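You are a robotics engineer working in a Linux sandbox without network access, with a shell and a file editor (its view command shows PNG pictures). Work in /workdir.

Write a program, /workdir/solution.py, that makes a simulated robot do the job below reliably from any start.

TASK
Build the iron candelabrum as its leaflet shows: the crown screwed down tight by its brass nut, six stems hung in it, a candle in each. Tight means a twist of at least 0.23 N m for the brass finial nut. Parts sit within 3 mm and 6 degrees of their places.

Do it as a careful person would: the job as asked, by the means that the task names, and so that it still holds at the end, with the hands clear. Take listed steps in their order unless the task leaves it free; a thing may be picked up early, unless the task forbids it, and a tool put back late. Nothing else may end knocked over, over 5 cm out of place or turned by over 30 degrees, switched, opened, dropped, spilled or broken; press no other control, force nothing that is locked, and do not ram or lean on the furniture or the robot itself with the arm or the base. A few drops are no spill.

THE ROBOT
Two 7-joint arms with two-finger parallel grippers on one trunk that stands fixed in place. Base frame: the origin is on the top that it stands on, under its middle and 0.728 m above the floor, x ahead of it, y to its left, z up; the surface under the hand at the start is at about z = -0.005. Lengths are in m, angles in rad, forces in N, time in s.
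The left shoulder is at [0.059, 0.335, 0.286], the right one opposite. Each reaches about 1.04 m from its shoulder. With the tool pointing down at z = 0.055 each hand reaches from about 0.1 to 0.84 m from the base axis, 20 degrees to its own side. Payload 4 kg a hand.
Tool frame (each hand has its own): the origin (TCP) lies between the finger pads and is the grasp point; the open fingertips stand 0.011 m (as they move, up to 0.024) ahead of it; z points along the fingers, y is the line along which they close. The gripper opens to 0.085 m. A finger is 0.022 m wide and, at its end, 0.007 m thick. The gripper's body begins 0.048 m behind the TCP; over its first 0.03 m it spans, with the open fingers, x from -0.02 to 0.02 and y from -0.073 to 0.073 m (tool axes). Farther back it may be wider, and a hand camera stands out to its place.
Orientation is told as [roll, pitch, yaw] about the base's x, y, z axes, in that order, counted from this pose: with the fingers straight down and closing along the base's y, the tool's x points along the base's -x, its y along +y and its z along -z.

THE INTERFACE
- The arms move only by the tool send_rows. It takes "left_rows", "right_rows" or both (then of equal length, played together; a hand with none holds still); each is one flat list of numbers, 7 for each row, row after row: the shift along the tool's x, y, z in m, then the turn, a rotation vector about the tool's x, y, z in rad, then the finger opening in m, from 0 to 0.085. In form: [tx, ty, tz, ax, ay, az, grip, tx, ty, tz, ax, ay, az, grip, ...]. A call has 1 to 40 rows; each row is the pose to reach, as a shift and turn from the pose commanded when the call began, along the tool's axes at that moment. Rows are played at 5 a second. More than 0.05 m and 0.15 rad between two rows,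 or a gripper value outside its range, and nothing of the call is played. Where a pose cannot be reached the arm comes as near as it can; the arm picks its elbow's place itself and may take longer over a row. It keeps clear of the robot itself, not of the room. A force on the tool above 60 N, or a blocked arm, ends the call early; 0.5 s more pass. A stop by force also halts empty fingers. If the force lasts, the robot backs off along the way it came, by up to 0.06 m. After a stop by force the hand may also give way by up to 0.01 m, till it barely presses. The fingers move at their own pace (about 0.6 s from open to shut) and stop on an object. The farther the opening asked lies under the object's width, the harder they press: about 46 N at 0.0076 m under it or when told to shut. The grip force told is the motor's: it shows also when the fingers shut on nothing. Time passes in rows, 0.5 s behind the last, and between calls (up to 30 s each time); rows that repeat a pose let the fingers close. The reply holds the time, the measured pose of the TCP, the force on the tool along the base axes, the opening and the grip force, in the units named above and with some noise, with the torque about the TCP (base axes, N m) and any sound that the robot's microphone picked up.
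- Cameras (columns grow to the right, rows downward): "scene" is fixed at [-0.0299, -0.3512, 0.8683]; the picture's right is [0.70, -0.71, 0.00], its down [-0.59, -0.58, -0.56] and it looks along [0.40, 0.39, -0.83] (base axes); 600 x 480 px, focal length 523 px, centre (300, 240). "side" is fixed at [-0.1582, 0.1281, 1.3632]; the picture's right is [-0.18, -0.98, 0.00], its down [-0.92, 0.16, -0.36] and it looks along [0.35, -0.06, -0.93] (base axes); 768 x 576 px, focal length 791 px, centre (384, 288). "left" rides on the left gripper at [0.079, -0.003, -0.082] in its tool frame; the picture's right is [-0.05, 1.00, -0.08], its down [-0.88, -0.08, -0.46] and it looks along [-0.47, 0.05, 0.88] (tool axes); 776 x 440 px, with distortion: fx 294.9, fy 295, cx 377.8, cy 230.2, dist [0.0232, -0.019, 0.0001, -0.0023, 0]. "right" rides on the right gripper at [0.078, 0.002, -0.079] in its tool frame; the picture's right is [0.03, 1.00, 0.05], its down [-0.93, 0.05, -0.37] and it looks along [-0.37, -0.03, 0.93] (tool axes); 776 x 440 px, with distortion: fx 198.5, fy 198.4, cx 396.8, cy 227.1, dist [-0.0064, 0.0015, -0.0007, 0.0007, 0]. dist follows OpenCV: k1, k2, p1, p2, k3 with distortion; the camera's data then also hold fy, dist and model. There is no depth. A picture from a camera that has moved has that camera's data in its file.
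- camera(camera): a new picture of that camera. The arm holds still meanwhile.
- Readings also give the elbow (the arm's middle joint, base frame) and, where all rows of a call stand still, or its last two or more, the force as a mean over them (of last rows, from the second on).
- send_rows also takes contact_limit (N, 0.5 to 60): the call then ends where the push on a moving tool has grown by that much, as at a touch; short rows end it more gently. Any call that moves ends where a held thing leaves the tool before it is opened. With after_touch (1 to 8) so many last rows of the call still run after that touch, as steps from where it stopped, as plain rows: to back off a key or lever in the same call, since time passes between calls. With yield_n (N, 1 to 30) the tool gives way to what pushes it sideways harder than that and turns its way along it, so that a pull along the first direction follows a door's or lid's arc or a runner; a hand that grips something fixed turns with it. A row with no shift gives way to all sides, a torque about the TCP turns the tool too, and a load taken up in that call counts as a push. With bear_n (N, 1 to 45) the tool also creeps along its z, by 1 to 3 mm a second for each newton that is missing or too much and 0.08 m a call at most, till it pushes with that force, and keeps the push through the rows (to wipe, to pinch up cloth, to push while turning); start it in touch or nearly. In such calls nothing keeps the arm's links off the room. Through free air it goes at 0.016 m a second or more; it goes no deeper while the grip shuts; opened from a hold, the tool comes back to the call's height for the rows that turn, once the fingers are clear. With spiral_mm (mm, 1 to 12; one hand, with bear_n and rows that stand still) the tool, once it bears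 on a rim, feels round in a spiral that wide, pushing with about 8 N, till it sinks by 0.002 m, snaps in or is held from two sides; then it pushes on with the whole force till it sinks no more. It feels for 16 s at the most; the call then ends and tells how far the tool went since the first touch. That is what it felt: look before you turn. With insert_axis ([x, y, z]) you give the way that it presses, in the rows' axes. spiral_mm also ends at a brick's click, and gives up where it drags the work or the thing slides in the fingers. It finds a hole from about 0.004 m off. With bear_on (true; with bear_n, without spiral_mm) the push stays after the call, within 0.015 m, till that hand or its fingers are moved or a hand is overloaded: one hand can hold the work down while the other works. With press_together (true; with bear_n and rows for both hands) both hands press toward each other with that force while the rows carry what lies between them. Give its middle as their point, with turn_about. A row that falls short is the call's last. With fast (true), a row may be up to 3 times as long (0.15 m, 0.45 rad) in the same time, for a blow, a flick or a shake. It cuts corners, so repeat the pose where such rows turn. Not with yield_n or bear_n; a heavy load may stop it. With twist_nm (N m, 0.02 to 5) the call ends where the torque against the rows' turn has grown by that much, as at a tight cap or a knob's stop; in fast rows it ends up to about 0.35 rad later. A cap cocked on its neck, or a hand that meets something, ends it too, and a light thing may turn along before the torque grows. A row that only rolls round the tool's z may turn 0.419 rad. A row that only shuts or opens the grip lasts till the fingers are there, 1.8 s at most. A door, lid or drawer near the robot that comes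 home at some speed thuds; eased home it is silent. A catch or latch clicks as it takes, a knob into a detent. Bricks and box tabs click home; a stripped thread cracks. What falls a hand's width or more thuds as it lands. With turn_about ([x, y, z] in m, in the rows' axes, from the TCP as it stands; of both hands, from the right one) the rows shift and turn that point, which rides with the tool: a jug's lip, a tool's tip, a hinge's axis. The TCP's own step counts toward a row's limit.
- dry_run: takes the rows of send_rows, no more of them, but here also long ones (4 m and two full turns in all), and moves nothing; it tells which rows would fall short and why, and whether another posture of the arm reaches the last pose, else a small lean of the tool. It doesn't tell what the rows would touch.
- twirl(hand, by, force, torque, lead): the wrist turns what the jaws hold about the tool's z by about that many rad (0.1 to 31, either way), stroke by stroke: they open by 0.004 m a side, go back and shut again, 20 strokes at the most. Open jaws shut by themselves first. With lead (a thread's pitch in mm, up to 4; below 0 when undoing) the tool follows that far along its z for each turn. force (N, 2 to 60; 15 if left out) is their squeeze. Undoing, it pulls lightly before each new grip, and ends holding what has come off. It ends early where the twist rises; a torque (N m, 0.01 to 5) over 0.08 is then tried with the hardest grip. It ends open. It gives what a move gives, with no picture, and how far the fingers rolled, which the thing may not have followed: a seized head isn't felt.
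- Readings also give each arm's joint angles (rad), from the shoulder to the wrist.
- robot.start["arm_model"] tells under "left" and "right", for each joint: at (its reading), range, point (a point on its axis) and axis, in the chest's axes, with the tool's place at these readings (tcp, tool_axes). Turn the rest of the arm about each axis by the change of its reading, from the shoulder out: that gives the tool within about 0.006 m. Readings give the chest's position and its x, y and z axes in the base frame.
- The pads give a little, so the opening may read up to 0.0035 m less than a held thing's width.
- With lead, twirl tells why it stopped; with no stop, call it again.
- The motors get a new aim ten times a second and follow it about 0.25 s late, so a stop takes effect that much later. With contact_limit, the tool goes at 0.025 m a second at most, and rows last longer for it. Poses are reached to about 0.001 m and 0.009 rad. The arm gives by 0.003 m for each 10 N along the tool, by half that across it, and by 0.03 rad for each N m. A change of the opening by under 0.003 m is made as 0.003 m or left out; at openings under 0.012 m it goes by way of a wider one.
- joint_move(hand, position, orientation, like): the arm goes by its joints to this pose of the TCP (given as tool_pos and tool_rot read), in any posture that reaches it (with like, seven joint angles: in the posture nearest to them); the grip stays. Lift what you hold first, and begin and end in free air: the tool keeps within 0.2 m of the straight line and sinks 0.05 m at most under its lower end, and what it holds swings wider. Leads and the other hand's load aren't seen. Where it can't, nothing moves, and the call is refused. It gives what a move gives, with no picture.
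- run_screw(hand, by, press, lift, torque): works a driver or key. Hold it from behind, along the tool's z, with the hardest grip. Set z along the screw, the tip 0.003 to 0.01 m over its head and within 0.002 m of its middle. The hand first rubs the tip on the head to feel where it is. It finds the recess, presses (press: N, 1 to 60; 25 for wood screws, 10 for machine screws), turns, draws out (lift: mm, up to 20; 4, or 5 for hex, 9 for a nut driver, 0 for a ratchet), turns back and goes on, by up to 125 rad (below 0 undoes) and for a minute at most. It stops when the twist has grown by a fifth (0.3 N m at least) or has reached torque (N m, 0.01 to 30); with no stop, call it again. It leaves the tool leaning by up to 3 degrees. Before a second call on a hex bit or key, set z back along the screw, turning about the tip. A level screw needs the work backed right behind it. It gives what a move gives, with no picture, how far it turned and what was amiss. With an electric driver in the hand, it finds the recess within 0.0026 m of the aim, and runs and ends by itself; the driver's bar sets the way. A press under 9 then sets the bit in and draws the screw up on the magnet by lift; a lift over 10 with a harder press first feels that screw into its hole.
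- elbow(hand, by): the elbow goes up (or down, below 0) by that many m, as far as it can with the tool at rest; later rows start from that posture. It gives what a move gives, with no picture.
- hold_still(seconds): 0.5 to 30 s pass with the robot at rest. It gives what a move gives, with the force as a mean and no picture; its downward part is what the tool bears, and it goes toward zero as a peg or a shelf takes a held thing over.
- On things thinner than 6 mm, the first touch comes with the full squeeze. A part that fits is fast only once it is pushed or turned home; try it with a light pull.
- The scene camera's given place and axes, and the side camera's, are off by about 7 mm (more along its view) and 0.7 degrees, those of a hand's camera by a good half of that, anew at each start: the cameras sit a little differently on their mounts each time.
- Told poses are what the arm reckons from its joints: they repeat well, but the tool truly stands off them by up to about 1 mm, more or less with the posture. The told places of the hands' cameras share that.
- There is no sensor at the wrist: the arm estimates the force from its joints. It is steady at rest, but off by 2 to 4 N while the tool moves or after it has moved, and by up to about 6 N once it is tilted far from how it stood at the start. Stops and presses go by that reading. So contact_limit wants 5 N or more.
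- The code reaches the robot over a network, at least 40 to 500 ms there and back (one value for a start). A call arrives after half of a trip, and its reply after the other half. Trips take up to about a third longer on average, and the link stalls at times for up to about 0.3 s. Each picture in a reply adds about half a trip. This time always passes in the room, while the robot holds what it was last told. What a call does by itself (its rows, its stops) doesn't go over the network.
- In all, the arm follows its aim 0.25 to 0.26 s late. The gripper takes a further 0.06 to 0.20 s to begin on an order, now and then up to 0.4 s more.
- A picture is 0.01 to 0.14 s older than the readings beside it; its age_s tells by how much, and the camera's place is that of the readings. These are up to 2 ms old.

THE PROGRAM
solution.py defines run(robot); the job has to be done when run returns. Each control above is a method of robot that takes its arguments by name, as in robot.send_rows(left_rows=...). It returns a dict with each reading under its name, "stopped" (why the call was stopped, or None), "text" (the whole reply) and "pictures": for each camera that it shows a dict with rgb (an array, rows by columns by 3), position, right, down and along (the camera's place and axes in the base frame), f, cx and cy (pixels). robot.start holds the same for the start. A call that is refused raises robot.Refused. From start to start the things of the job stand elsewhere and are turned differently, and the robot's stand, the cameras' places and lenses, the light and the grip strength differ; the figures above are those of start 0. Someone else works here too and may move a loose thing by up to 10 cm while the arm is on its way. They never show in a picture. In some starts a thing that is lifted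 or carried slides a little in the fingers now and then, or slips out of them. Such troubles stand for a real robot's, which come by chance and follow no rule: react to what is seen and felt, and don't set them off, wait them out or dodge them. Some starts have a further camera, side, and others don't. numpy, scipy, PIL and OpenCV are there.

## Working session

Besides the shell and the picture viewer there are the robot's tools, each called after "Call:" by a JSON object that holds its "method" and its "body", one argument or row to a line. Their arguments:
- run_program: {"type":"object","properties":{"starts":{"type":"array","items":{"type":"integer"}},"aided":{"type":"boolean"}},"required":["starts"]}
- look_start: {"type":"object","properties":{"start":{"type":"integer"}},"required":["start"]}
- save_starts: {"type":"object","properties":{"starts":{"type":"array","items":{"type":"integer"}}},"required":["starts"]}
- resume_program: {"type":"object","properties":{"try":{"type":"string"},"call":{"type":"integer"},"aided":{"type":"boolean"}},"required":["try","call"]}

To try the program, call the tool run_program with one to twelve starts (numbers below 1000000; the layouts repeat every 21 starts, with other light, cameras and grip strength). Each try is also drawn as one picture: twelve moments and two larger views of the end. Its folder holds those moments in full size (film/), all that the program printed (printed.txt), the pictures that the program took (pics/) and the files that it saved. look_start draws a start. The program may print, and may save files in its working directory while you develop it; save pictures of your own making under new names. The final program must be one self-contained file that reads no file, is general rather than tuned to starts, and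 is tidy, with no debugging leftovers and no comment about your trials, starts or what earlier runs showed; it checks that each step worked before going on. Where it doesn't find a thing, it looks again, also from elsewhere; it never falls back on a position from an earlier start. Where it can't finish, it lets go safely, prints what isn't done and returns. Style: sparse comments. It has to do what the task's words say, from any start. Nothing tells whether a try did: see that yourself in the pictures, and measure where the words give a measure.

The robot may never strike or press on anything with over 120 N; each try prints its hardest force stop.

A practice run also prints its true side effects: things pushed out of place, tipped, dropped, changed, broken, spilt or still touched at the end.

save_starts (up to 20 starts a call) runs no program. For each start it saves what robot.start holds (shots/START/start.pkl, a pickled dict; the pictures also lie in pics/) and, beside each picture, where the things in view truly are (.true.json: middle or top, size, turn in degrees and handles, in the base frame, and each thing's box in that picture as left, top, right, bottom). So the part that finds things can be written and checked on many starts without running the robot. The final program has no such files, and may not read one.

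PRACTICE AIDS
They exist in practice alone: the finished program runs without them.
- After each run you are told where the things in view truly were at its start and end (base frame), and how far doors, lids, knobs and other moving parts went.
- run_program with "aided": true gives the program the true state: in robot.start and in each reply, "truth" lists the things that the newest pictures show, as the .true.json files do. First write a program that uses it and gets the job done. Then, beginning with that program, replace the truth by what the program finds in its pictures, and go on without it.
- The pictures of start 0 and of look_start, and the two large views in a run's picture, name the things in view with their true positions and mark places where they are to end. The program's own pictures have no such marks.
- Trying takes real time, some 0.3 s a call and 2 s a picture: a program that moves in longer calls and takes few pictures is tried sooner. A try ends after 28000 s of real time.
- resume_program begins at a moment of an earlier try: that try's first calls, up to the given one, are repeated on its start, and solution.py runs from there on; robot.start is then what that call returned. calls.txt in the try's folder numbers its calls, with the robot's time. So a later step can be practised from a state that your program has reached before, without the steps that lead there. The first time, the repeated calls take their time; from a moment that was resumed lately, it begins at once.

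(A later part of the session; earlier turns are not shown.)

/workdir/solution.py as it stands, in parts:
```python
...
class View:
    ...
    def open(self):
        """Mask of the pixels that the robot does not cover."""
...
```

```bash
cd /workdir && cat src/72_grips.py && cat src/35_parts.py
```

```text
# ---------------------------------------------------------------- ways to take a part and to put it down

@dataclass(eq=False)
class Grip:
    """A way to hold a part, as the tool's pose in the part's frame. Only a firm one serves to seat it."""
    tool: np.ndarray
    width: float
    cost: float = 0.0
    firm: bool = True
    play: float = 0.0


def pinches(tip, ahead, across, width, cost=0.0, firm=True):
    return [Grip(pose(np.stack([np.cross(y, ahead), y, ahead], 1), tip - ahead * fingertip(width)), width, cost, firm)
            for y in (across, -across)]


def round_grips(width, floor, tilts, deepest, cost=0.0, firm=True):
    """Grips across a round body, tilted from its axis; the pads stay above floor and pass the axis by deepest at most."""
    grips = []
    for tilt in np.radians(tilts):
        sine, cosine = np.sin(tilt), np.cos(tilt)
        past = min(0.007 * sine, deepest - 0.011 * abs(cosine)) * (tilt > 0)
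        grips += pinches(EZ * (floor + 0.011 * sine) - EX * past, -cosine * EZ - sine * EX, EY, width, cost + 0.6 * (tilt > 0), firm)
    return grips


def grips_for(shape, size):
    tilts = range(0, 91, 15)
    if shape is FOOT:
        return round_grips(0.0346 * size, 0.107 * size, [0], 0)
    if shape is CROWN:
        out = heading(np.pi / 6)
        return pinches((RING_RADIUS * out + 0.005 * EZ) * size, -EZ, out, 0.003)
    if shape is NUT:
        return round_grips(0.0308 * size, 0.004, [0], 0) + round_grips(0.0308 * size, 0.0025, tilts[2:], 0.0154 * size - 0.003)
    if shape is CANDLE:
        deepest = 0.00965 * size - 0.0028
        return (round_grips(0.0193 * size, 0.057 * size, tilts[:3], 0.012) + round_grips(0.0193 * size, 0.048 * size, tilts[3:], deepest)
                + [grip for floor in (0.004, 0.03) for grip in round_grips(0.0193 * size, floor, (60, 90, 115, 140), deepest, 1, False)])
    return (round_grips(0.0253 * size, CUP_FLOOR * size + 0.003, tilts, 0.013)
            + [grip for floor in (0.012, 0.045)
               for grip in round_grips(0.01 * size, floor * size, (60, 75, 90, 110, 135), 0.006, 3 - 50 * floor, False)]
            + pinches((0.0152 * EX + 0.0868 * EZ) * size, -EX, EZ, 0.005, 2, False))


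def eye_grips(size):
    return [Grip(shifted(grip.tool, EYES[0] * size), grip.width) for grip in round_grips(0.02 * size, -0.003, (45, 60, 75, 90), 0.015)]


def level_frame(thing):
    """The frame of a round thing, with x upward if it lies."""
    axis = thing.axis
    up = unit(EZ - axis[2] * axis)
    return pose(np.stack([up, np.cross(axis, up), axis], 1), thing.at(0)) if axis[2] ** 2 < 0.98 else thing.T


def odd_grips(thing, room, rng):
    """The roomiest of many shallow, slanting and skewed pinches: good enough to drag a part out of a corner."""
    points, radii = thing.points(), norm(thing.shape.points[:, :2]) * thing.size
    length = thing.shape.points[:, 2].max()
    low, high = np.array([(0.002, length), (-1.2, 1.2), (-1.2, 1.2), (-0.45, 0.45), (-0.008, 0.008), (0.001, 0.006), (-1, 1)]).T

    def rate(numbers):
        height, x, y, skew, aside, past, side = numbers
        ahead = -rot((x, y, 0))[:, 2]
        across = rot(ahead * skew) @ unit(np.cross(thing.axis, ahead)) * (1 if side > 0 else -1)
        R = np.stack([np.cross(across, ahead), across, ahead], 1)
        local = (points - thing.at(height)) @ R - (aside, 0, past)
        inside = (abs(local[:, 0]) < 0.009) & (abs(local[:, 2] + 0.018) < 0.018)
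        span = 2 * abs(local[(abs(local[:, 0]) < 0.013) & (local[:, 2] < 0.002), 1]).max(initial=0)
        width = 2 * radii[inside].max(initial=0)
        grip = Grip(pose(R, thing.at(height) + R @ (aside, 0, past - fingertip(width))), width, 0, False, max(span - width - 0.003, 0))
        if not (0.008 < width < 0.034 and -0.002 < span - width < 0.014):
            return np.inf, numbers, grip
        gaps = room(placed(grip.tool, hand_with(width + grip.play + SNUG))[:, None])
        grip.tool, grip.cost = inverse(level_frame(thing)) @ grip.tool, 6 * abs(skew) + 150 * abs(aside) + 300 * (0.006 - past)
        return grip.cost + 600 * np.maximum(0.005 - gaps, 0).sum(), numbers, grip

    found = []
    for best in sorted(map(rate, rng.uniform(low, high, (3000, 7))), key=lambda rated: rated[0])[:20]:
        for spread in np.linspace(0.1, 0.01, 150):
            best = min(best, rate(np.clip(rng.normal(best[1], spread * (high - low)), low, high)), key=lambda rated: rated[0])
        found.append(best[2])
    return found


@dataclass(eq=False)
class Site:
    """A pose at which a part is taken or put, and the free ways out of it, each a cost and a list of shifts."""
    thing: Thing
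    ways: list
    cost: float = 0.0
    carrier: Thing = None

    def stances(self, grip):
        count = 6 if self.thing.shape is CROWN else 24
        return level_frame(self.thing) @ np.array([pose(rot(EZ * 2 * np.pi * k / count)) for k in range(count)]) @ grip.tool


def along_way(shifts, step):
    corners = [np.zeros(3), *shifts]
    return np.vstack([corners[0]] + [np.linspace(a, b, int(norm(b - a) / step) + 2)[1:] for a, b in zip(corners, corners[1:])])


def slides(thing, lengths):
    return [length * way + 0.003 * EZ for length in lengths for way in heading(np.arange(12) * np.pi / 6 + np.arctan2(*thing.axis[1::-1]))]


def scraping(thing, room, shifts):
    gaps = room(thing.balls() + np.pad(along_way(shifts, 0.004), ((0, 0), (0, 1)))[2:, None])
    return 400 * np.maximum(0.0025 - gaps, 0).sum() + 15 * norm(shifts[0][:2])


def site_of(thing, bench, cost=0.0):
    carrier = bench.socket(thing)
    if carrier:
        out = thing.axis * (ENTRY[thing.shape] * thing.size + 0.004)
        return Site(thing, [(0, [out, out + EZ * (0.026 if carrier.shape is not STRIP else 0.075)])], cost, carrier)
    room, ways = Obstacles([(bench.solid([thing]), 0)], [], -1).room, []
    for shifts in [[0.11 * EZ]] + [[slide, slide + 0.11 * EZ] for slide in slides(thing, (0.012, 0.03, 0.06, 0.1))]:
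        ways.append((scraping(thing, room, shifts), shifts))
        if ways[0][0] < 0.3:
            break
    return Site(thing, sorted(ways, key=lambda way: way[0])[:3], cost)


def ways_out(thing, bench):
    """A site for each way along the table that would bring a part more into the open."""
    solid = bench.solid([thing])
    room, plan_view = Obstacles([(solid, 0)], [], -1).room, spatial.cKDTree(solid[:, :2])

    def crowded(shift):
        points = thing.balls()[:, :3] + shift
        free = np.minimum(plan_view.query(points[:, :2])[0], bench.wall[1] - 0.06 - points @ bench.wall[0] if bench.wall else 1)
        return 200 * np.maximum(0.05 - free, 0).mean()

    sites = [Site(thing, [(0, [slide])], scraping(thing, room, [slide]) + crowded(slide))
             for slide in slides(thing, (0.025, 0.05, 0.08, 0.12)) if crowded(slide) < crowded(0) - 0.5]
    return sorted(sites, key=lambda site: site.cost)[:14]


@dataclass(eq=False)
class Visit:
    """How an arm stands at a site; the empty hand comes or goes by one shift, the loaded hand by a list of them."""
    cost: float
    arm: Arm
    site: Site
    grip: Grip
    tool: np.ndarray
    opening: float
    empty: np.ndarray
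    loaded: list
    first: np.ndarray
    last: np.ndarray


SNUG, TIGHTEST = 0.008, -0.003


def narrowness(gap):
    return np.where(gap > TIGHTEST, 50 * (Obstacles.AMPLE - gap) + 600 * np.maximum(0.005 - gap, 0), np.inf)


def best_visit(reach, sites, grip, coming_from, taking, shunned, limit=np.inf):
    """The best way to take the part from one of these sites, or to put it there, if one costs less than the limit."""
    empty_hand, shut_hand = hand_with(grip.width + grip.play + SNUG), hand_with(grip.width)
    toll = 1 if taking else 2
    stances = [(site, T) for site in sites for T in site.stances(grip) if lean(T) < 1.65]
    if not stances:
        return None
    tools = np.array([T for _, T in stances])
    balls = placed(tools, empty_hand)
    plain = 1.2 * lean(tools) ** 2 + 2 * reach.bench.hazard(balls) + shunned(reach.arm, tools) + [site.cost for site, _ in stances]
    bounds, best = plain + narrowness(reach.room(balls)), None

    def gap_on(T, hand, shifts):
        return reach.room(placed(T, hand) + np.pad(along_way(shifts, 0.012), ((0, 0), (0, 1)))[:, None]).min()

    for k in np.argsort(bounds):
        if bounds[k] >= limit - 0.3:
            break
        site, T = stances[k]
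        q, awkward = reach.postures(T)
        if bounds[k] + (awkward + toll * travel_cost(coming_from, q)).min(initial=np.inf) >= limit:
            continue
        gap, empty = max(((gap_on(T, empty_hand, [shift]), shift) for shift in (-0.075 * T[:3, 2], 0.075 * unit(2 * EZ - T[:3, 2]))),
                         key=lambda way: round(way[0], 3))
        squeeze, loaded = min(((cost + narrowness(min(gap, gap_on(T, shut_hand, shifts))), shifts) for cost, shifts in site.ways),
                              key=lambda way: way[0])
        path = [shifted(T, shift) for shift in (empty, *along_way(loaded, 0.06))]
        first, last, awkward = reach.through(path if taking else path[::-1])
        costs = plain[k] + squeeze + awkward + toll * travel_cost(coming_from, first)
        if costs.min(initial=np.inf) < limit:
            limit, opening = costs.min(), max(grip.width + grip.play + SNUG + np.clip(gap - 0.002, 0, 0.01), 0.013)
            best = Visit(limit, reach.arm, site, grip, T, opening, empty, loaded, first[costs.argmin()], last[costs.argmin()])
    return best


def best_transfer(reaches, source, goals, grips, shunned, limit=np.inf):
    """The cheapest way to bring a part from its site to one of the goals: the cost and the visit that takes it."""
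    best = None
    for grip, reach in itertools.product(grips, reaches):
        take = best_visit(reach, [source], grip, reach.arm.q, True, shunned, limit - grip.cost - 0.7)
        put = take and best_visit(reach, goals, grip, take.last, False, shunned, limit - grip.cost - take.cost)
        if put:
            limit, best = grip.cost + take.cost + put.cost, take
    return (limit, best) if best else (np.inf, None)


def arc(radius, height, start, end, count):
    return [(radius * np.cos(a), height + radius * np.sin(a)) for a in np.radians(np.linspace(start, end, count))]


def tube(inner, outer, height, at=(0, 0, 0)):
    return Lathe([(inner, 0), (outer, 0), (outer, height), (inner, height), (inner, 0)], at)


# Nominal measures of the kit; one size factor, found in the pictures, scales them all.
COLLAR_TOP, STUD_TOP = 0.1204, 0.1458
HUB_TOP, EYE_TOP, RING_RADIUS = 0.0113, 0.0154, 0.0740
NUT_START, NUT_TRAVEL, PITCH = 0.0058, 0.0083, 0.00125
STEM_SEAT, CUP_FLOOR, CUP_TOP = 0.0776, 0.0897, 0.111
RACK_TOP, STRIP_TOP, STRIP_FLOOR = 0.092, 0.0233, 0.0057
EYES = 0.1111 * heading(np.arange(6) * np.pi / 3)
RACK_HOLES = np.array([(0.0696 * i, 0.0348 * j, RACK_TOP) for i in (-1, 0, 1) for j in (-1, 1)])
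STRIP_HOLES = np.array([(0.0483 * (i - 2.5), 0, STRIP_FLOOR) for i in range(6)])

FOOT = Shape('foot', [Lathe([(0, 0), (72.2, 0), (72.2, 10), (19.5, 24.5), (8.95, 36.4), *arc(14.5, 72.8, -51, 51, 6),
                             (8.95, 111.4), (17.3, 116.5), (17.3, 120.4), (3.7, 120.4), (3.7, 145.8), (0, 145.8)])], 0.003)
CROWN = Shape('crown', [tube(72.3, 76.5, 26.8), tube(4.26, 17.35, 11.3)] + [tube(6.37, 10.03, 15.4, at) for at in EYES]
              + [Bar((17, -2.25, 0), (101.5, 2.25, 6.4), k * np.pi / 3) for k in range(6)], 0.005)
NUT = Shape('nut', [Lathe([(0, 0), (11.4, 0), (11.4, 3.5), (15.4, 3.5), (15.4, 17.2), (5.6, 21.8), (8.9, 28.2),
                           (8.9, 31.2), (1, 45), (0, 45)])], 0.002, gloss=0.015)
STEM = Shape('stem', [Lathe([(0, 0), *arc(4.9, 4.9, -60, 50, 4), (5.75, 60.2), (5.75, 77.6), (9.9, 77.6), (9.9, 82.3),
                             (25.9, 87.7), (25.9, 89.9), (12.65, 89.7), (12.65, 111), (10.03, 111), (10.03, 89.7),
                             (0, 89.7)])], 0.0025, 0.08)
CANDLE = Shape('candle', [Lathe([(0, 0), (8.15, 0), (9.65, 3), (9.65, 72), (8.3, 85.5), (1.5, 91.5), (0, 91.5)])], 0.002, gloss=0.06)
RACK = Shape('rack', [Bar((-106.2, -59.8, 79), (106.2, 59.8, 92)), Bar((-106.2, -59.8, 0), (-93.1, 59.8, 79.6)),
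                      Bar((93.1, -59.8, 0), (106.2, 59.8, 79.6))], 0.008)
STRIP = Shape('strip', [Bar((-144.9, -21.2, 0), (144.9, 21.2, 23.3))], 0.008)

COUNTS = {FOOT: 1, CROWN: 1, RACK: 1, STRIP: 1, NUT: 1, STEM: 6, CANDLE: 6}
# What carries each part and where: in the kit, and in the finished candelabrum.
HOLES = {STEM: (RACK, RACK_HOLES - EZ * STEM_SEAT), CANDLE: (STRIP, STRIP_HOLES)}
SEATS = {CROWN: (FOOT, [EZ * COLLAR_TOP]), NUT: (CROWN, [EZ * (HUB_TOP + NUT_TRAVEL)]),
         STEM: (CROWN, EYES + EZ * (EYE_TOP - STEM_SEAT)), CANDLE: (STEM, [EZ * CUP_FLOOR])}
# How far each part goes down from where it first meets its seat.
ENTRY = {CROWN: STUD_TOP - COLLAR_TOP, NUT: NUT_START, STEM: STEM_SEAT, CANDLE: CUP_TOP - CUP_FLOOR}
```

```bash
cd /workdir && cat src/82_stock.py && cat src/80_look.py && ls runs/030_start1004 runs/030_start1004/pics | head -60 && cat dev/mk.sh dev/log.py
```

```text
# ---------------------------------------------------------------- keeping track of the things

class Surveyor(Explorer):
    surveyed = False

    def missing(self):
        held = [arm.load.shape for arm in self.arms if arm.load]
        return [shape for shape, count in COUNTS.items() if len(self.bench.all(shape)) + held.count(shape) < count]

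    def confirm(self, thing, views, lift=0.0007, least=FAINT):
        """Whether the views show a known thing; if so its pose is corrected."""
        bench, shape = self.bench, thing.shape
        flat = shape in OUTLINES or (shape is NUT and thing.axis[2] > 0.98)
        shift = 0.0012 if shape in HOLES and bench.socket(thing) else 0.003
        free = slack(shift, lift, 0 if flat else 0.025, 0.03 if shape in OUTLINES else 0.07)
        others = bench.things + [arm.held for arm in self.arms if arm.load]
        found = fit(thing, views, free, others)
        if shape is CROWN:
            # Its rings fit however it is turned.
            least, others = max(least, FAIR), neighbours(thing, others)
            yaws = np.arange(-5, 6) * 0.1 if found.match < SURE else ()
            fits = [fit(thing.moved(thing.T @ pose(rot(EZ * yaw))), views, free, others) for yaw in yaws]
            found = max([found] + fits, key=lambda found: found.match)
        if found.match > least:
            bench.correct(thing, found if shape is not FOOT else found.moved(pose(thing.T[:3, :3], found.at(0))))
            thing.match = found.match
        return found.match > least

    def candidates(self, shape, views):
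        bench = self.bench
        area = bench.extent(0.3) if self.surveyed else AREA
        yield from in_places(bench.empty_places(shape), views, bench.things)
        if shape is CANDLE:
            yield from leaning([hole for hole in bench.empty_places(shape) if bench.socket(hole).shape is STRIP], views, bench.things)
        if shape is FOOT and self.surveyed and CROWN in self.missing():
            crown = find_big(CROWN, views, *area, bench.table + COLLAR_TOP * bench.size, [bench.size])
            yield crown and Thing(FOOT, pose(p=crown.at(-COLLAR_TOP)), bench.size, crown.match)
        if shape in OUTLINES:
            yield find_big(shape, views, *area, bench.table, [bench.size] if bench.things else np.arange(0.88, 1.13, 0.03))
        elif bench.things:
            yield from Search(shape, views, bench, self.rng).finds(*bench.extent(0.3))

    def proof_for(self, thing):
        """The match that a find needs: more where it lies away from the kit, among other things."""
        astray = np.clip(self.bench.beyond(thing.points()).min() - 0.08, 0, 0.1) if self.surveyed else 0
        return SURE if thing.shape in (FOOT, CROWN) else FAIR + astray

    def find(self, shapes, views):
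        """Adds the missing things that the views show. Returns places that deserve a closer look."""
        hints = []
        for shape in shapes:
            doubtful = []
            for thing in self.candidates(shape, views) if shape in self.missing() else ():
                if thing and thing.match > self.proof_for(thing):
                    self.bench.add(thing)
                    self.bench.size = thing.size
                elif thing:
                    doubtful.append(thing)
                if shape not in self.missing():
                    break
            else:
                hints += [thing.at(0.03) for thing in sorted(doubtful, key=lambda thing: -thing.match)[:1] if thing.match > FAINT]
        return hints

    def take_stock(self, views):
        """Gives up the things that the views show to be gone. Returns whether there were any."""
        bench, count = self.bench, len(self.bench.things)
        for thing in [thing for shape in COUNTS for thing in bench.all(shape)]:
            near = [view for view in views if norm(thing.at(0.05) - view.eye) < 0.42 and in_sight(thing, view, bench.things) > 0.5]
            if thing in bench.things and len(near) > 1 and not self.confirm(thing, best_views(thing, near, bench.things), 0.0015):
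                bench.lose(thing)
        return len(bench.things) < count

    def other_looks(self):
        for shape in (FOOT, RACK, STRIP):
            for thing in self.bench.all(shape):
                yield self.look_round(thing.at(0.02), 0.9, 0.3)
        yield self.tour(self.NEAR_STOPS + self.FAR_STOPS)

    def find_missing(self, views):
        looks, tried = self.other_looks(), []
        while True:
            hints = [hint for hint in self.find(COUNTS, views) if all(norm(hint - old) > 0.05 for old in tried)]
            if not self.missing():
                return
            if hints and len(tried) < 3:
                tried.append(hints[0])
                more = self.look_round(hints[0], 0.5, 0.26, 4)
            elif (more := next(looks, None)) is None:
                return
            views = more if self.take_stock(more) and self.surveyed else views + more

    def review(self, place):
        """Looks round a place where something was not as expected."""
        for arm in self.empty_arms():
            if arm.grip < WIDE:
                arm.fingers(WIDE)
        views = self.look_round(np.r_[place[:2], self.bench.table + 0.04], 0.55, 0.33)
        self.take_stock(views)
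        self.find_missing(views)

    def look_round_rack(self):
        views = []
        for rack, k in itertools.product(self.bench.all(RACK), range(6)):
            side = rack.T[:3, :3] @ heading(k * np.pi / 3)
            views += self.look(rack.at(0.03) + 0.08 * side, np.arctan2(side[1], side[0]), 0.3, 0.32)
        return views

    def measure(self, views):
        """Takes the table's height and the kit's size from the big things."""
        bench, free = self.bench, slack(0.002, 0.002, 0, 0.01, 0.01)
        fits = [fit(thing, best_views(thing, views, bench.things, 7), free, bench.things) for thing in bench.things]
        bench.table, bench.size = np.mean([(thing.T[2, 3], thing.size) for thing in fits], axis=0)
        bench.things = [Thing(thing.shape, shifted(thing.T, EZ * (bench.table - thing.T[2, 3])), bench.size) for thing in fits]
        for arm in self.arms:
            arm.mount.iron = tone_of(bench.all(FOOT), [view for view in views if view.mount is arm.mount])

    def survey(self):
        """Calibrates the cameras, charts the bench and finds the kit on it."""
        bench = self.bench
        for arm in self.arms:
            arm.grip = WIDE
            arm.line(shifted(arm.T, EZ * (TALLEST + 0.05 - arm.T[2, 3])))
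        views = self.tour(self.NEAR_STOPS)
        calibrate(views)
        bench.wall = wall_plane(surfaces([Depth(a, b) for a, b in stereo_pairs(views, 1)]))
        views += self.tour(self.FAR_STOPS)
        calibrate(views)
        bench.chart([Depth(a, b) for a, b in stereo_pairs(views)])
        bench.table = table_height(bench.surface)
        self.rest = {arm: self.choose_rest(arm) for arm in self.arms}
        hints = self.find(OUTLINES, views)
        if not bench.the(FOOT):
            hints += [0.33 * EX + y * EY for y in (-0.15, 0.15)]
        for hint in hints:
            views += self.look_round(hint, 0.4, 0.36, 3)
        self.find(OUTLINES, views)
        if not bench.the(FOOT):
            raise Trouble('the foot was not found')
        bases = [arm.chain.shoulder for arm in self.arms]
        bench.fence(bases)
        close = self.look_round_rack()
        views += close
        calibrate(views)
        self.measure(views)
        bench.chart([Depth(a, b) for a, b in stereo_pairs(views) if b in close])
        self.find_missing(views)
        bench.fence(bases)
        bench.sift()
        self.surveyed = True


# ---------------------------------------------------------------- moving about and looking

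class Explorer:
    # Tool places (x, y to the hand's own side), yaw and forward pitch in degrees.
    NEAR_STOPS = (0.28, 0.20, 0, 22), (0.24, 0.30, 15, 20), (0.20, 0.22, 0, -15), (0.27, 0.15, 35, 0)
    FAR_STOPS = (0.38, 0.16, 100, -10), (0.44, 0.27, 180, -5), (0.40, 0.40, 180, -25), (0.32, 0.52, 210, -15)

    def __init__(self, robot):
        self.robot, self.bench, self.rng = robot, Bench(), np.random.default_rng(0)
        self.arms = [Arm(robot, 'left'), Arm(robot, 'right')]
        self.rest = {}

    def other(self, arm):
        return self.arms[arm is self.arms[0]]

    def empty_arms(self):
        return [arm for arm in self.arms if not arm.load]

    def body(self, arm, resting=False):
        """The rest of the robot as balls."""
        other = self.other(arm)
        T, places, _ = other.chain.forward(self.rest[other] if resting and self.in_the_way(other) else other.q)
        hand = [beads((0, 0, -0.03), (0, 0, -0.31), 0.065), beads((0.06, 0, -0.1), (0.05, 0, -0.16), 0.05)]
        if other.load:
            hand.append(np.pad(voxels(other.load.points(), 0.03), ((0, 0), (0, 1)), constant_values=0.025))
        return np.vstack([MAST_BALLS, arm.column, other.column, arm_balls(places), placed(T, np.vstack(hand))])

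    def reach(self, arm, without=(), resting=True):
        return Reach(arm, self.bench, self.body(arm, resting), without)

    def in_the_way(self, arm):
        """Whether this arm goes to rest before the other travels."""
        return arm in self.rest and not (arm.load or arm.way_out) and abs(arm.q - self.rest[arm]).max() > 0.3

    def travel(self, arm, T, q):
        """Takes the tool to T in a posture like q."""
        if self.in_the_way(self.other(arm)):
            self.retire(self.other(arm))
        exact = arm.chain.solve(T, q)
        self.go(arm, q if exact is None else exact)

    def retire(self, arm):
        self.go(arm, self.rest[arm])

    def go(self, arm, goal):
        """Goes in short steps, since a long joint move takes a way of its own; plans anew if the arm picks another posture."""
        obstacles = self.reach(arm, resting=False).obstacles
        for _ in range(4):
            for q in waypoints(plan_route(arm, goal, obstacles, self.bench.hazard, self.rng), 0.55 if arm.load else 1.0):
                arm.jump(q)
                if abs(arm.q - q).max() > 0.8:
                    break
            else:
                return arm.jump(goal)
        raise NoWay(f'the {arm.name} arm does not keep to its way')

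    def snap(self, arm, close=True):
        """A picture; in a close one, no part of the robot but the fingers comes before the work."""
        picture = self.robot.camera(camera=arm.name)['pictures'][arm.name]
        return View(picture, arm.mount, arm.T, arm.width, () if close else np.vstack([self.body(arm), arm.links()]))

    def choices(self, arm, tools, costs):
        """For each free tool pose the best way to stand there: cost, arm, pose and posture."""
        reach, balls = self.reach(arm), placed(np.array(tools), arm.hand())
        gaps = reach.room(balls)
        costs = costs + 40 * (Obstacles.AMPLE - gaps) + 3 * self.bench.hazard(balls) + 2 * self.in_the_way(self.other(arm))
        found = []
        for k in np.argsort(costs):
            q, awkward = reach.postures(tools[k]) if gaps[k] > 0.015 and costs[k] < 25 and len(found) < 40 else ((), ())
            if len(q):
                total = costs[k] + awkward + travel_cost(arm.q, q)
                found.append((total.min(), arm, tools[k], q[total.argmin()]))
        return found

    def snap_from(self, choices, close=False):
        for _, arm, T, q in sorted(choices, key=lambda choice: choice[0])[:3]:
            try:
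                self.travel(arm, T, q)
                return [self.snap(arm, close)]
            except NoWay as trouble:
                print(trouble)
        return []

    def look(self, target, azimuth, slant, distance, close=False):
        """A picture of the target from about this side, slant from the vertical and distance, if there is one."""
        choices = []
        for arm in self.empty_arms():
            lens = arm.lens @ pose(rot(EX * 0.2))
            tools, costs = [], []
            for turn, share, more in itertools.product((0, -0.5, 0.5), (1, 0.6, 0.2), (0, 0.06, 0.14)):
                out = np.sin(slant * share) * heading(azimuth + turn) + np.cos(slant * share) * EZ
                for roll in np.arange(8) * np.pi / 4:
                    tools.append(along_axis(-out, target + out * (distance + more)) @ pose(rot(EZ * roll)) @ inverse(lens))
                    costs.append(2 * abs(turn) + 4 * (1 - share) + 20 * more + 0.5 * lean(tools[-1]) ** 2)
            choices += self.choices(arm, tools, np.array(costs))
        return self.snap_from(choices, close)

    def look_round(self, target, slant, distance, count=5):
        first = self.rng.uniform(0, 2 * np.pi)
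        return [view for k in range(count) for view in self.look(target, first + 2 * np.pi * k / count, slant, distance)]

    def tour(self, stops):
        views = []
        for (x, y, yaw, pitch), arm in itertools.product(stops, self.empty_arms()):
            place = np.array([x, y * arm.side, TALLEST + 0.06])
            if self.bench.wall:
                normal, distance = self.bench.wall
                place -= normal * max(0, place @ normal - distance + 0.18)
            ways = list(itertools.product((0, -20, 20, -40, 40), (1, 0.5, 0)))
            tools = [tool_down(place, np.radians(yaw + turn) * arm.side) @ pose(rot(-EY * np.radians(pitch * share)))
                     for turn, share in ways]
            views += self.snap_from(self.choices(arm, tools, np.array([abs(turn) / 30 + 4 * (1 - share) for turn, share in ways])))
        return views

    def choose_rest(self, arm):
        angles = np.radians([100, 125, 150, 75]) * arm.side
        tools = [tool_down(arm.chain.shoulder + 0.27 * heading(a) + 0.17 * EZ, a + np.pi) for a in angles]
        choices = self.choices(arm, tools, 2.0 * np.arange(len(tools)))
        return min(choices, key=lambda choice: choice[0])[3] if choices else arm.q


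runs/030_start1004:
calls.txt
film
film.png
pics
printed.txt
solution.py

runs/030_start1004/pics:
000_left.json
000_left.png
000_right.json
000_right.png
000_scene.json
000_scene.png
000_side.json
000_side.png
005_left.json
005_left.png
013_right.json
013_right.png
016_left.json
016_left.png
018_right.json
018_right.png
020_left.json
020_left.png
023_right.json
023_right.png
025_left.json
025_left.png
028_right.json
028_right.png
031_left.json
031_left.png
033_right.json
033_right.png
037_left.json
037_left.png
041_right.json
041_right.png
044_left.json
044_left.png
046_right.json
046_right.png
049_left.json
049_left.png
051_right.json
051_right.png
058_right.json
058_right.png
060_right.json
060_right.png
064_right.json
064_right.png
071_right.json
071_right.png
074_right.json
074_right.png
077_right.json
#!/bin/bash
# mk.sh [folder call] : development build
cd /workdir; cat src/*.py dev/log.py > solution.py
if [ -n "$1" ]; then echo "RESUME = ('/workdir/runs/$1', $2)" >> solution.py; else echo "RESUME = None" >> solution.py; fi
python -c "import solution"


# ======================================================== development logging
import time as _t, pickle as _p, sys as _s, traceback as _tb
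cv2.setNumThreads(1)
_N, _E = [0, 0], []
_SH = {k.name: k for k in COUNTS}
Shape.__reduce__ = lambda s: (str, (s.name,))
def _mm(v): return '[' + ' '.join('%.1f' % (1000 * x) for x in v) + ']'
class _Robot:
    def __init__(s, r): s.r, s.start, s.Refused, s.t = r, r.start, r.Refused, r.start['t']
    def __getattr__(s, n):
        def call(**k):
            _N[0] += 1; cpu = _t.process_time() - s.__dict__.get('cpu', 0); prev = s.__dict__.get('x')
            try: x = getattr(s.r, n)(**k)
            except s.Refused as e:
                _N[0] -= 1; print('  REFUSED', n, e, {a: np.round(b, 3).tolist() if a != 'hand' else b for a, b in k.items() if 'rows' not in a}); raise
            s.cpu, s.x = _t.process_time(), None if n == 'camera' else x
            if n == 'joint_move' and prev:
                key = k['hand'] + '_joint angles'; e = x['t'] - prev['t'] - min(cpu, 30) - abs(np.subtract(x[key], prev[key])).max() / .35; _E.append(e)
                if e > np.median(_E) + .7: print(' SLOW jump by %.1f' % (e - np.median(_E)))
            if n == 'camera': _N[1] += 1; s.truth = x.get('truth'); return x
            s.t = x.get('t', s.t)
            h = k.get('hand') or ('left' if 'left_rows' in k else 'right')
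            extra = [l[:150].replace('the force on the tool changed by as much as was asked', 'TOUCH').split('; the commanded')[0] for l in x['text'].split('\n') if l and not l.startswith(('t:', 'stops so far', 'left_', 'right_', 'chest', 'left joints', 'right joints'))]
            print('    #%d' % _N[0], n[:5], h[0], 't%.0f' % s.t, _mm(x[h + '_tool_pos']), 'F', np.round(x[h + '_ft_force'], 0), 'w%.1f' % (1000 * x[h + '_gripper_width']),
                  *['%s=%s' % (a, b) for a, b in k.items() if a in ('contact_limit', 'bear_n', 'spiral_mm')], *['!' + e for e in extra])
            return x
        return call
def _wrap(cls, name, before=None, after=None):
    f = getattr(cls, name)
    def g(s, *a, **k):
        b = before(s, *a, **k) if before else None
        r = f(s, *a, **k)
        if after: after(s, r, b, *a, **k)
        return r
    setattr(cls, name, g)
_fit0, _last = fit, []
def fit(*a, **k):
    r = _fit0(*a, **k); _last.append(r); del _last[:-12]; return r
def _th(t): return '%s %s t%.1f' % (t.shape.name, _mm(t.at(0)), np.degrees(np.arccos(np.clip(t.axis[2], -1, 1))))
def _true(s, t):
    L = [x for x in (getattr(s.robot, '__dict__', {}).get('truth') or []) if t.shape.name in x['name'].split()[-2:] and not (t.shape is CANDLE and 'stem' in x['name'])]
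    if not L: return ''
    c = t.at(t.shape.points[:, 2].max() / 2); x = min(L, key=lambda x: norm(x['centre'] - c)); return ' TRUE %s t%s' % (_mm(x['centre'] - c), x['tilt'])
_wrap(Surveyor, 'confirm', lambda s, t, *a, **k: t.at(0), lambda s, r, b, t, v, *a, **k: print('   see', _th(t), 'moved', _mm(_last[-1].at(0) - b), 'm%.2f' % _last[-1].match, 'n%d' % len(v), 'yaw%.1f' % np.degrees(np.arctan2(t.T[1, 0], t.T[0, 0])) * (t.shape is CROWN) if r else 'NOT SEEN', _true(s, t)))
_wrap(Fitter, 'see_load', lambda s, a: a.load, lambda s, r, b, a: print('   held', _th(a.held), 'slid', _mm(a.load.at(0) - b.at(0)), 'm', *['%.2f' % f.match for f in _last[-3:]], _true(s, a.held)))
_wrap(Fitter, 'inspect', lambda s, a: a.load, lambda s, r, b, a: print(' INSPECTED', _th(a.held), 'slid', _mm(a.load.at(0) - b.at(0)), 'm', *['%.2f' % f.match for f in _last[-3:]], _true(s, a.held)))
_wrap(Builder, 'recover', lambda s, t: isinstance(t, Askew) and print('  askew', _th(s.visit.arm.held), 'm', *['%.2f' % f.match for f in _last[-4:]], _true(s, s.visit.arm.held)))
def _v(v): return '%s cost %.1f lean %d w%.0f/%.0f way %s' % (v.arm.name, v.cost, np.degrees(lean(v.tool)), 1e3 * v.grip.width, 1e3 * v.opening, _mm(v.loaded[0]))
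_wrap(Fitter, 'grasp', lambda s, v, *a, **k: print(' GRASP', _th(v.site.thing), _v(v)))
_wrap(Fitter, 'insert', lambda s, a, *_: print(' INSERT', _th(s.visit.site.thing), _v(s.visit)), lambda s, r, b, a, *_: print('   inserted, off', _mm(a.held.at(0) - r.at(0))))
_wrap(Fitter, 'lay', lambda s, a, *_: print(' LAY', _th(s.visit.site.thing), _v(s.visit)))
_wrap(Surveyor, 'find', lambda s, *a: list(s.bench.things), lambda s, r, b, *a: print(' FOUND', *['\n     %s m%.2f' % (_th(t), t.match) for t in s.bench.things if t not in b], 'missing', [k.name for k in s.missing()], 'hints', [_mm(h) for h in r]))
_wrap(Fitter, 'steady', None, lambda s, r, b, *a: print(' STEADY', bool(r)))
_route0 = plan_route
def plan_route(arm, goal, obstacles, hazard, rng):
    t0 = _t.process_time(); r = _route0(arm, goal, obstacles, hazard, rng); T, P, _ = arm.chain.forward(along_route(r, .025))
    b = np.concatenate([placed(T, arm.hand()), arm_balls(P)], 1); h, g = hazard(b), obstacles.room(b); L = abs(np.diff(r, axis=0)).max(1).sum()
    if h.max() > max(h[0], h[-1]) + 1 or g.min() < min(g[0], g[-1], .012) - .003 or L > 6 or _t.process_time() - t0 > 3 or h.max() > 4:
        print(' ROUTE %s legs %d len %.1f hazard %.1f/%.1f/%.1f gap %.0f/%.0f/%.0f cpu %.1f' % (arm.name, len(r) - 1, L, h[0], h.max(), h[-1], 1e3 * g[0], 1e3 * g.min(), 1e3 * g[-1], _t.process_time() - t0))
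    return r
_wrap(Arm, 'jump', None, lambda s, r, b, q: abs(q - s.q).max() > .6 and print(' POSTURE off by', np.round(s.q - q, 2)))
_views = []
def _keep(s, v, b, arm, *_):
    c = copy.copy(v); c.rgb = c._open = None; c.mount = arm.name; _views.append((_N[0], c.__dict__, s.robot.truth, arm.load and (arm.load.shape.name, arm.held.T)))
_wrap(Explorer, 'snap', None, _keep)
def _state(s):
    b = s.bench
    if not hasattr(s, '_saved'):
        s._saved = 1; _p.dump(dict(surface=b.surface.astype(np.float32), clutter=b.clutter, unseen=b.unseen), open('map.pkl', 'wb'))
    own = {k: v for k, v in s.__dict__.items() if isinstance(v, (bool, int, float, np.ndarray)) and k != '_saved'}
    _states[_N[0]] = dict(things=[(t.shape.name, t.T, t.size) for t in b.things], bench=dict(outside=b.outside, table=b.table, wall=b.wall, size=b.size), own=own,
        arms=[(a.mount.__dict__, s.rest[a], a.lens, a.grip, a.load and (a.load.shape.name, a.load.T, a.load.size), a.empty_width, a.q, a.T) for a in s.arms])
    _p.dump((_states, _views), open('states.pkl', 'wb'))
    print('STEP at call', _N[0], 't%.0f cpu%.0f' % (s.robot.t, _t.process_time()), [len(b.mounted(k)) for k in SEATS])
_states = {}
_wrap(Builder, 'step', _state)
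def _restore(s, folder, call):
    d = _p.load(open(folder + '/states.pkl', 'rb'))[0][call]
    s.bench.__dict__.update(_p.load(open(folder + '/map.pkl', 'rb')), **d['bench']); s.__dict__.update(d['own'])
    s.bench.things = [Thing(_SH[n], T, z) for n, T, z in d['things']]
    if 'outside' not in d['bench']:
        now, s.bench.things = s.bench.things, [Thing(_SH[n], T, z) for n, T, z in next(iter(_p.load(open(folder + '/states.pkl', 'rb'))[0].values()))['things']]; s.bench.fence([a.chain.shoulder for a in s.arms]); s.bench.things = []; [s.bench.add(t) for t in now]
    for a, (m, rest, a.lens, a.grip, load, a.empty_width, *_) in zip(s.arms, d['arms']):
        a.mount.__dict__.update(m); s.rest[a] = rest; a.load = load and Thing(_SH[load[0]], *load[1:])
    _N[0] = call
    return d
_run = run
def run(robot):
    r = _Robot(robot)
    if RESUME:
        r.start = dict(r.start, pictures={h: robot.camera(camera=h)['pictures'][h] for h in ('left', 'right')})
        def build(s): _restore(s, *RESUME); _N[0] += 2; s.work()
        Builder.build = build
    try: _run(r)
    except Exception: print('CRASH', _tb.format_exc())
    _p.dump((_states, _views), open('states.pkl', 'wb'))
    print('END t%.0f cpu%.0f calls %d pics %d' % (r.t, _t.process_time(), *_N))
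    print('\n' * 0 + ' ' * 4000)
```

```bash
cd /workdir && python -c "
from PIL import Image
import os
ims=[]
for r in ('1004','1007'):
    row=[]
    for c in ('scene','right'):
        im=Image.open(f'runs/030_start{r}/pics/000_{c}.png').convert('RGB'); im=im.resize((int(im.width*480/im.height),480)); row.append(im)
    ims.append(row)
W=sum(i.width for i in ims[0]); M=Image.new('RGB',(W,960))
for j,row in enumerate(ims):
    x=0
    for i in row: M.paste(i,(x,480*j)); x+=i.width
M.save('v/a.png')
"; cp solution.py /workdir/final_v1.py
```

```text
(no output)
```

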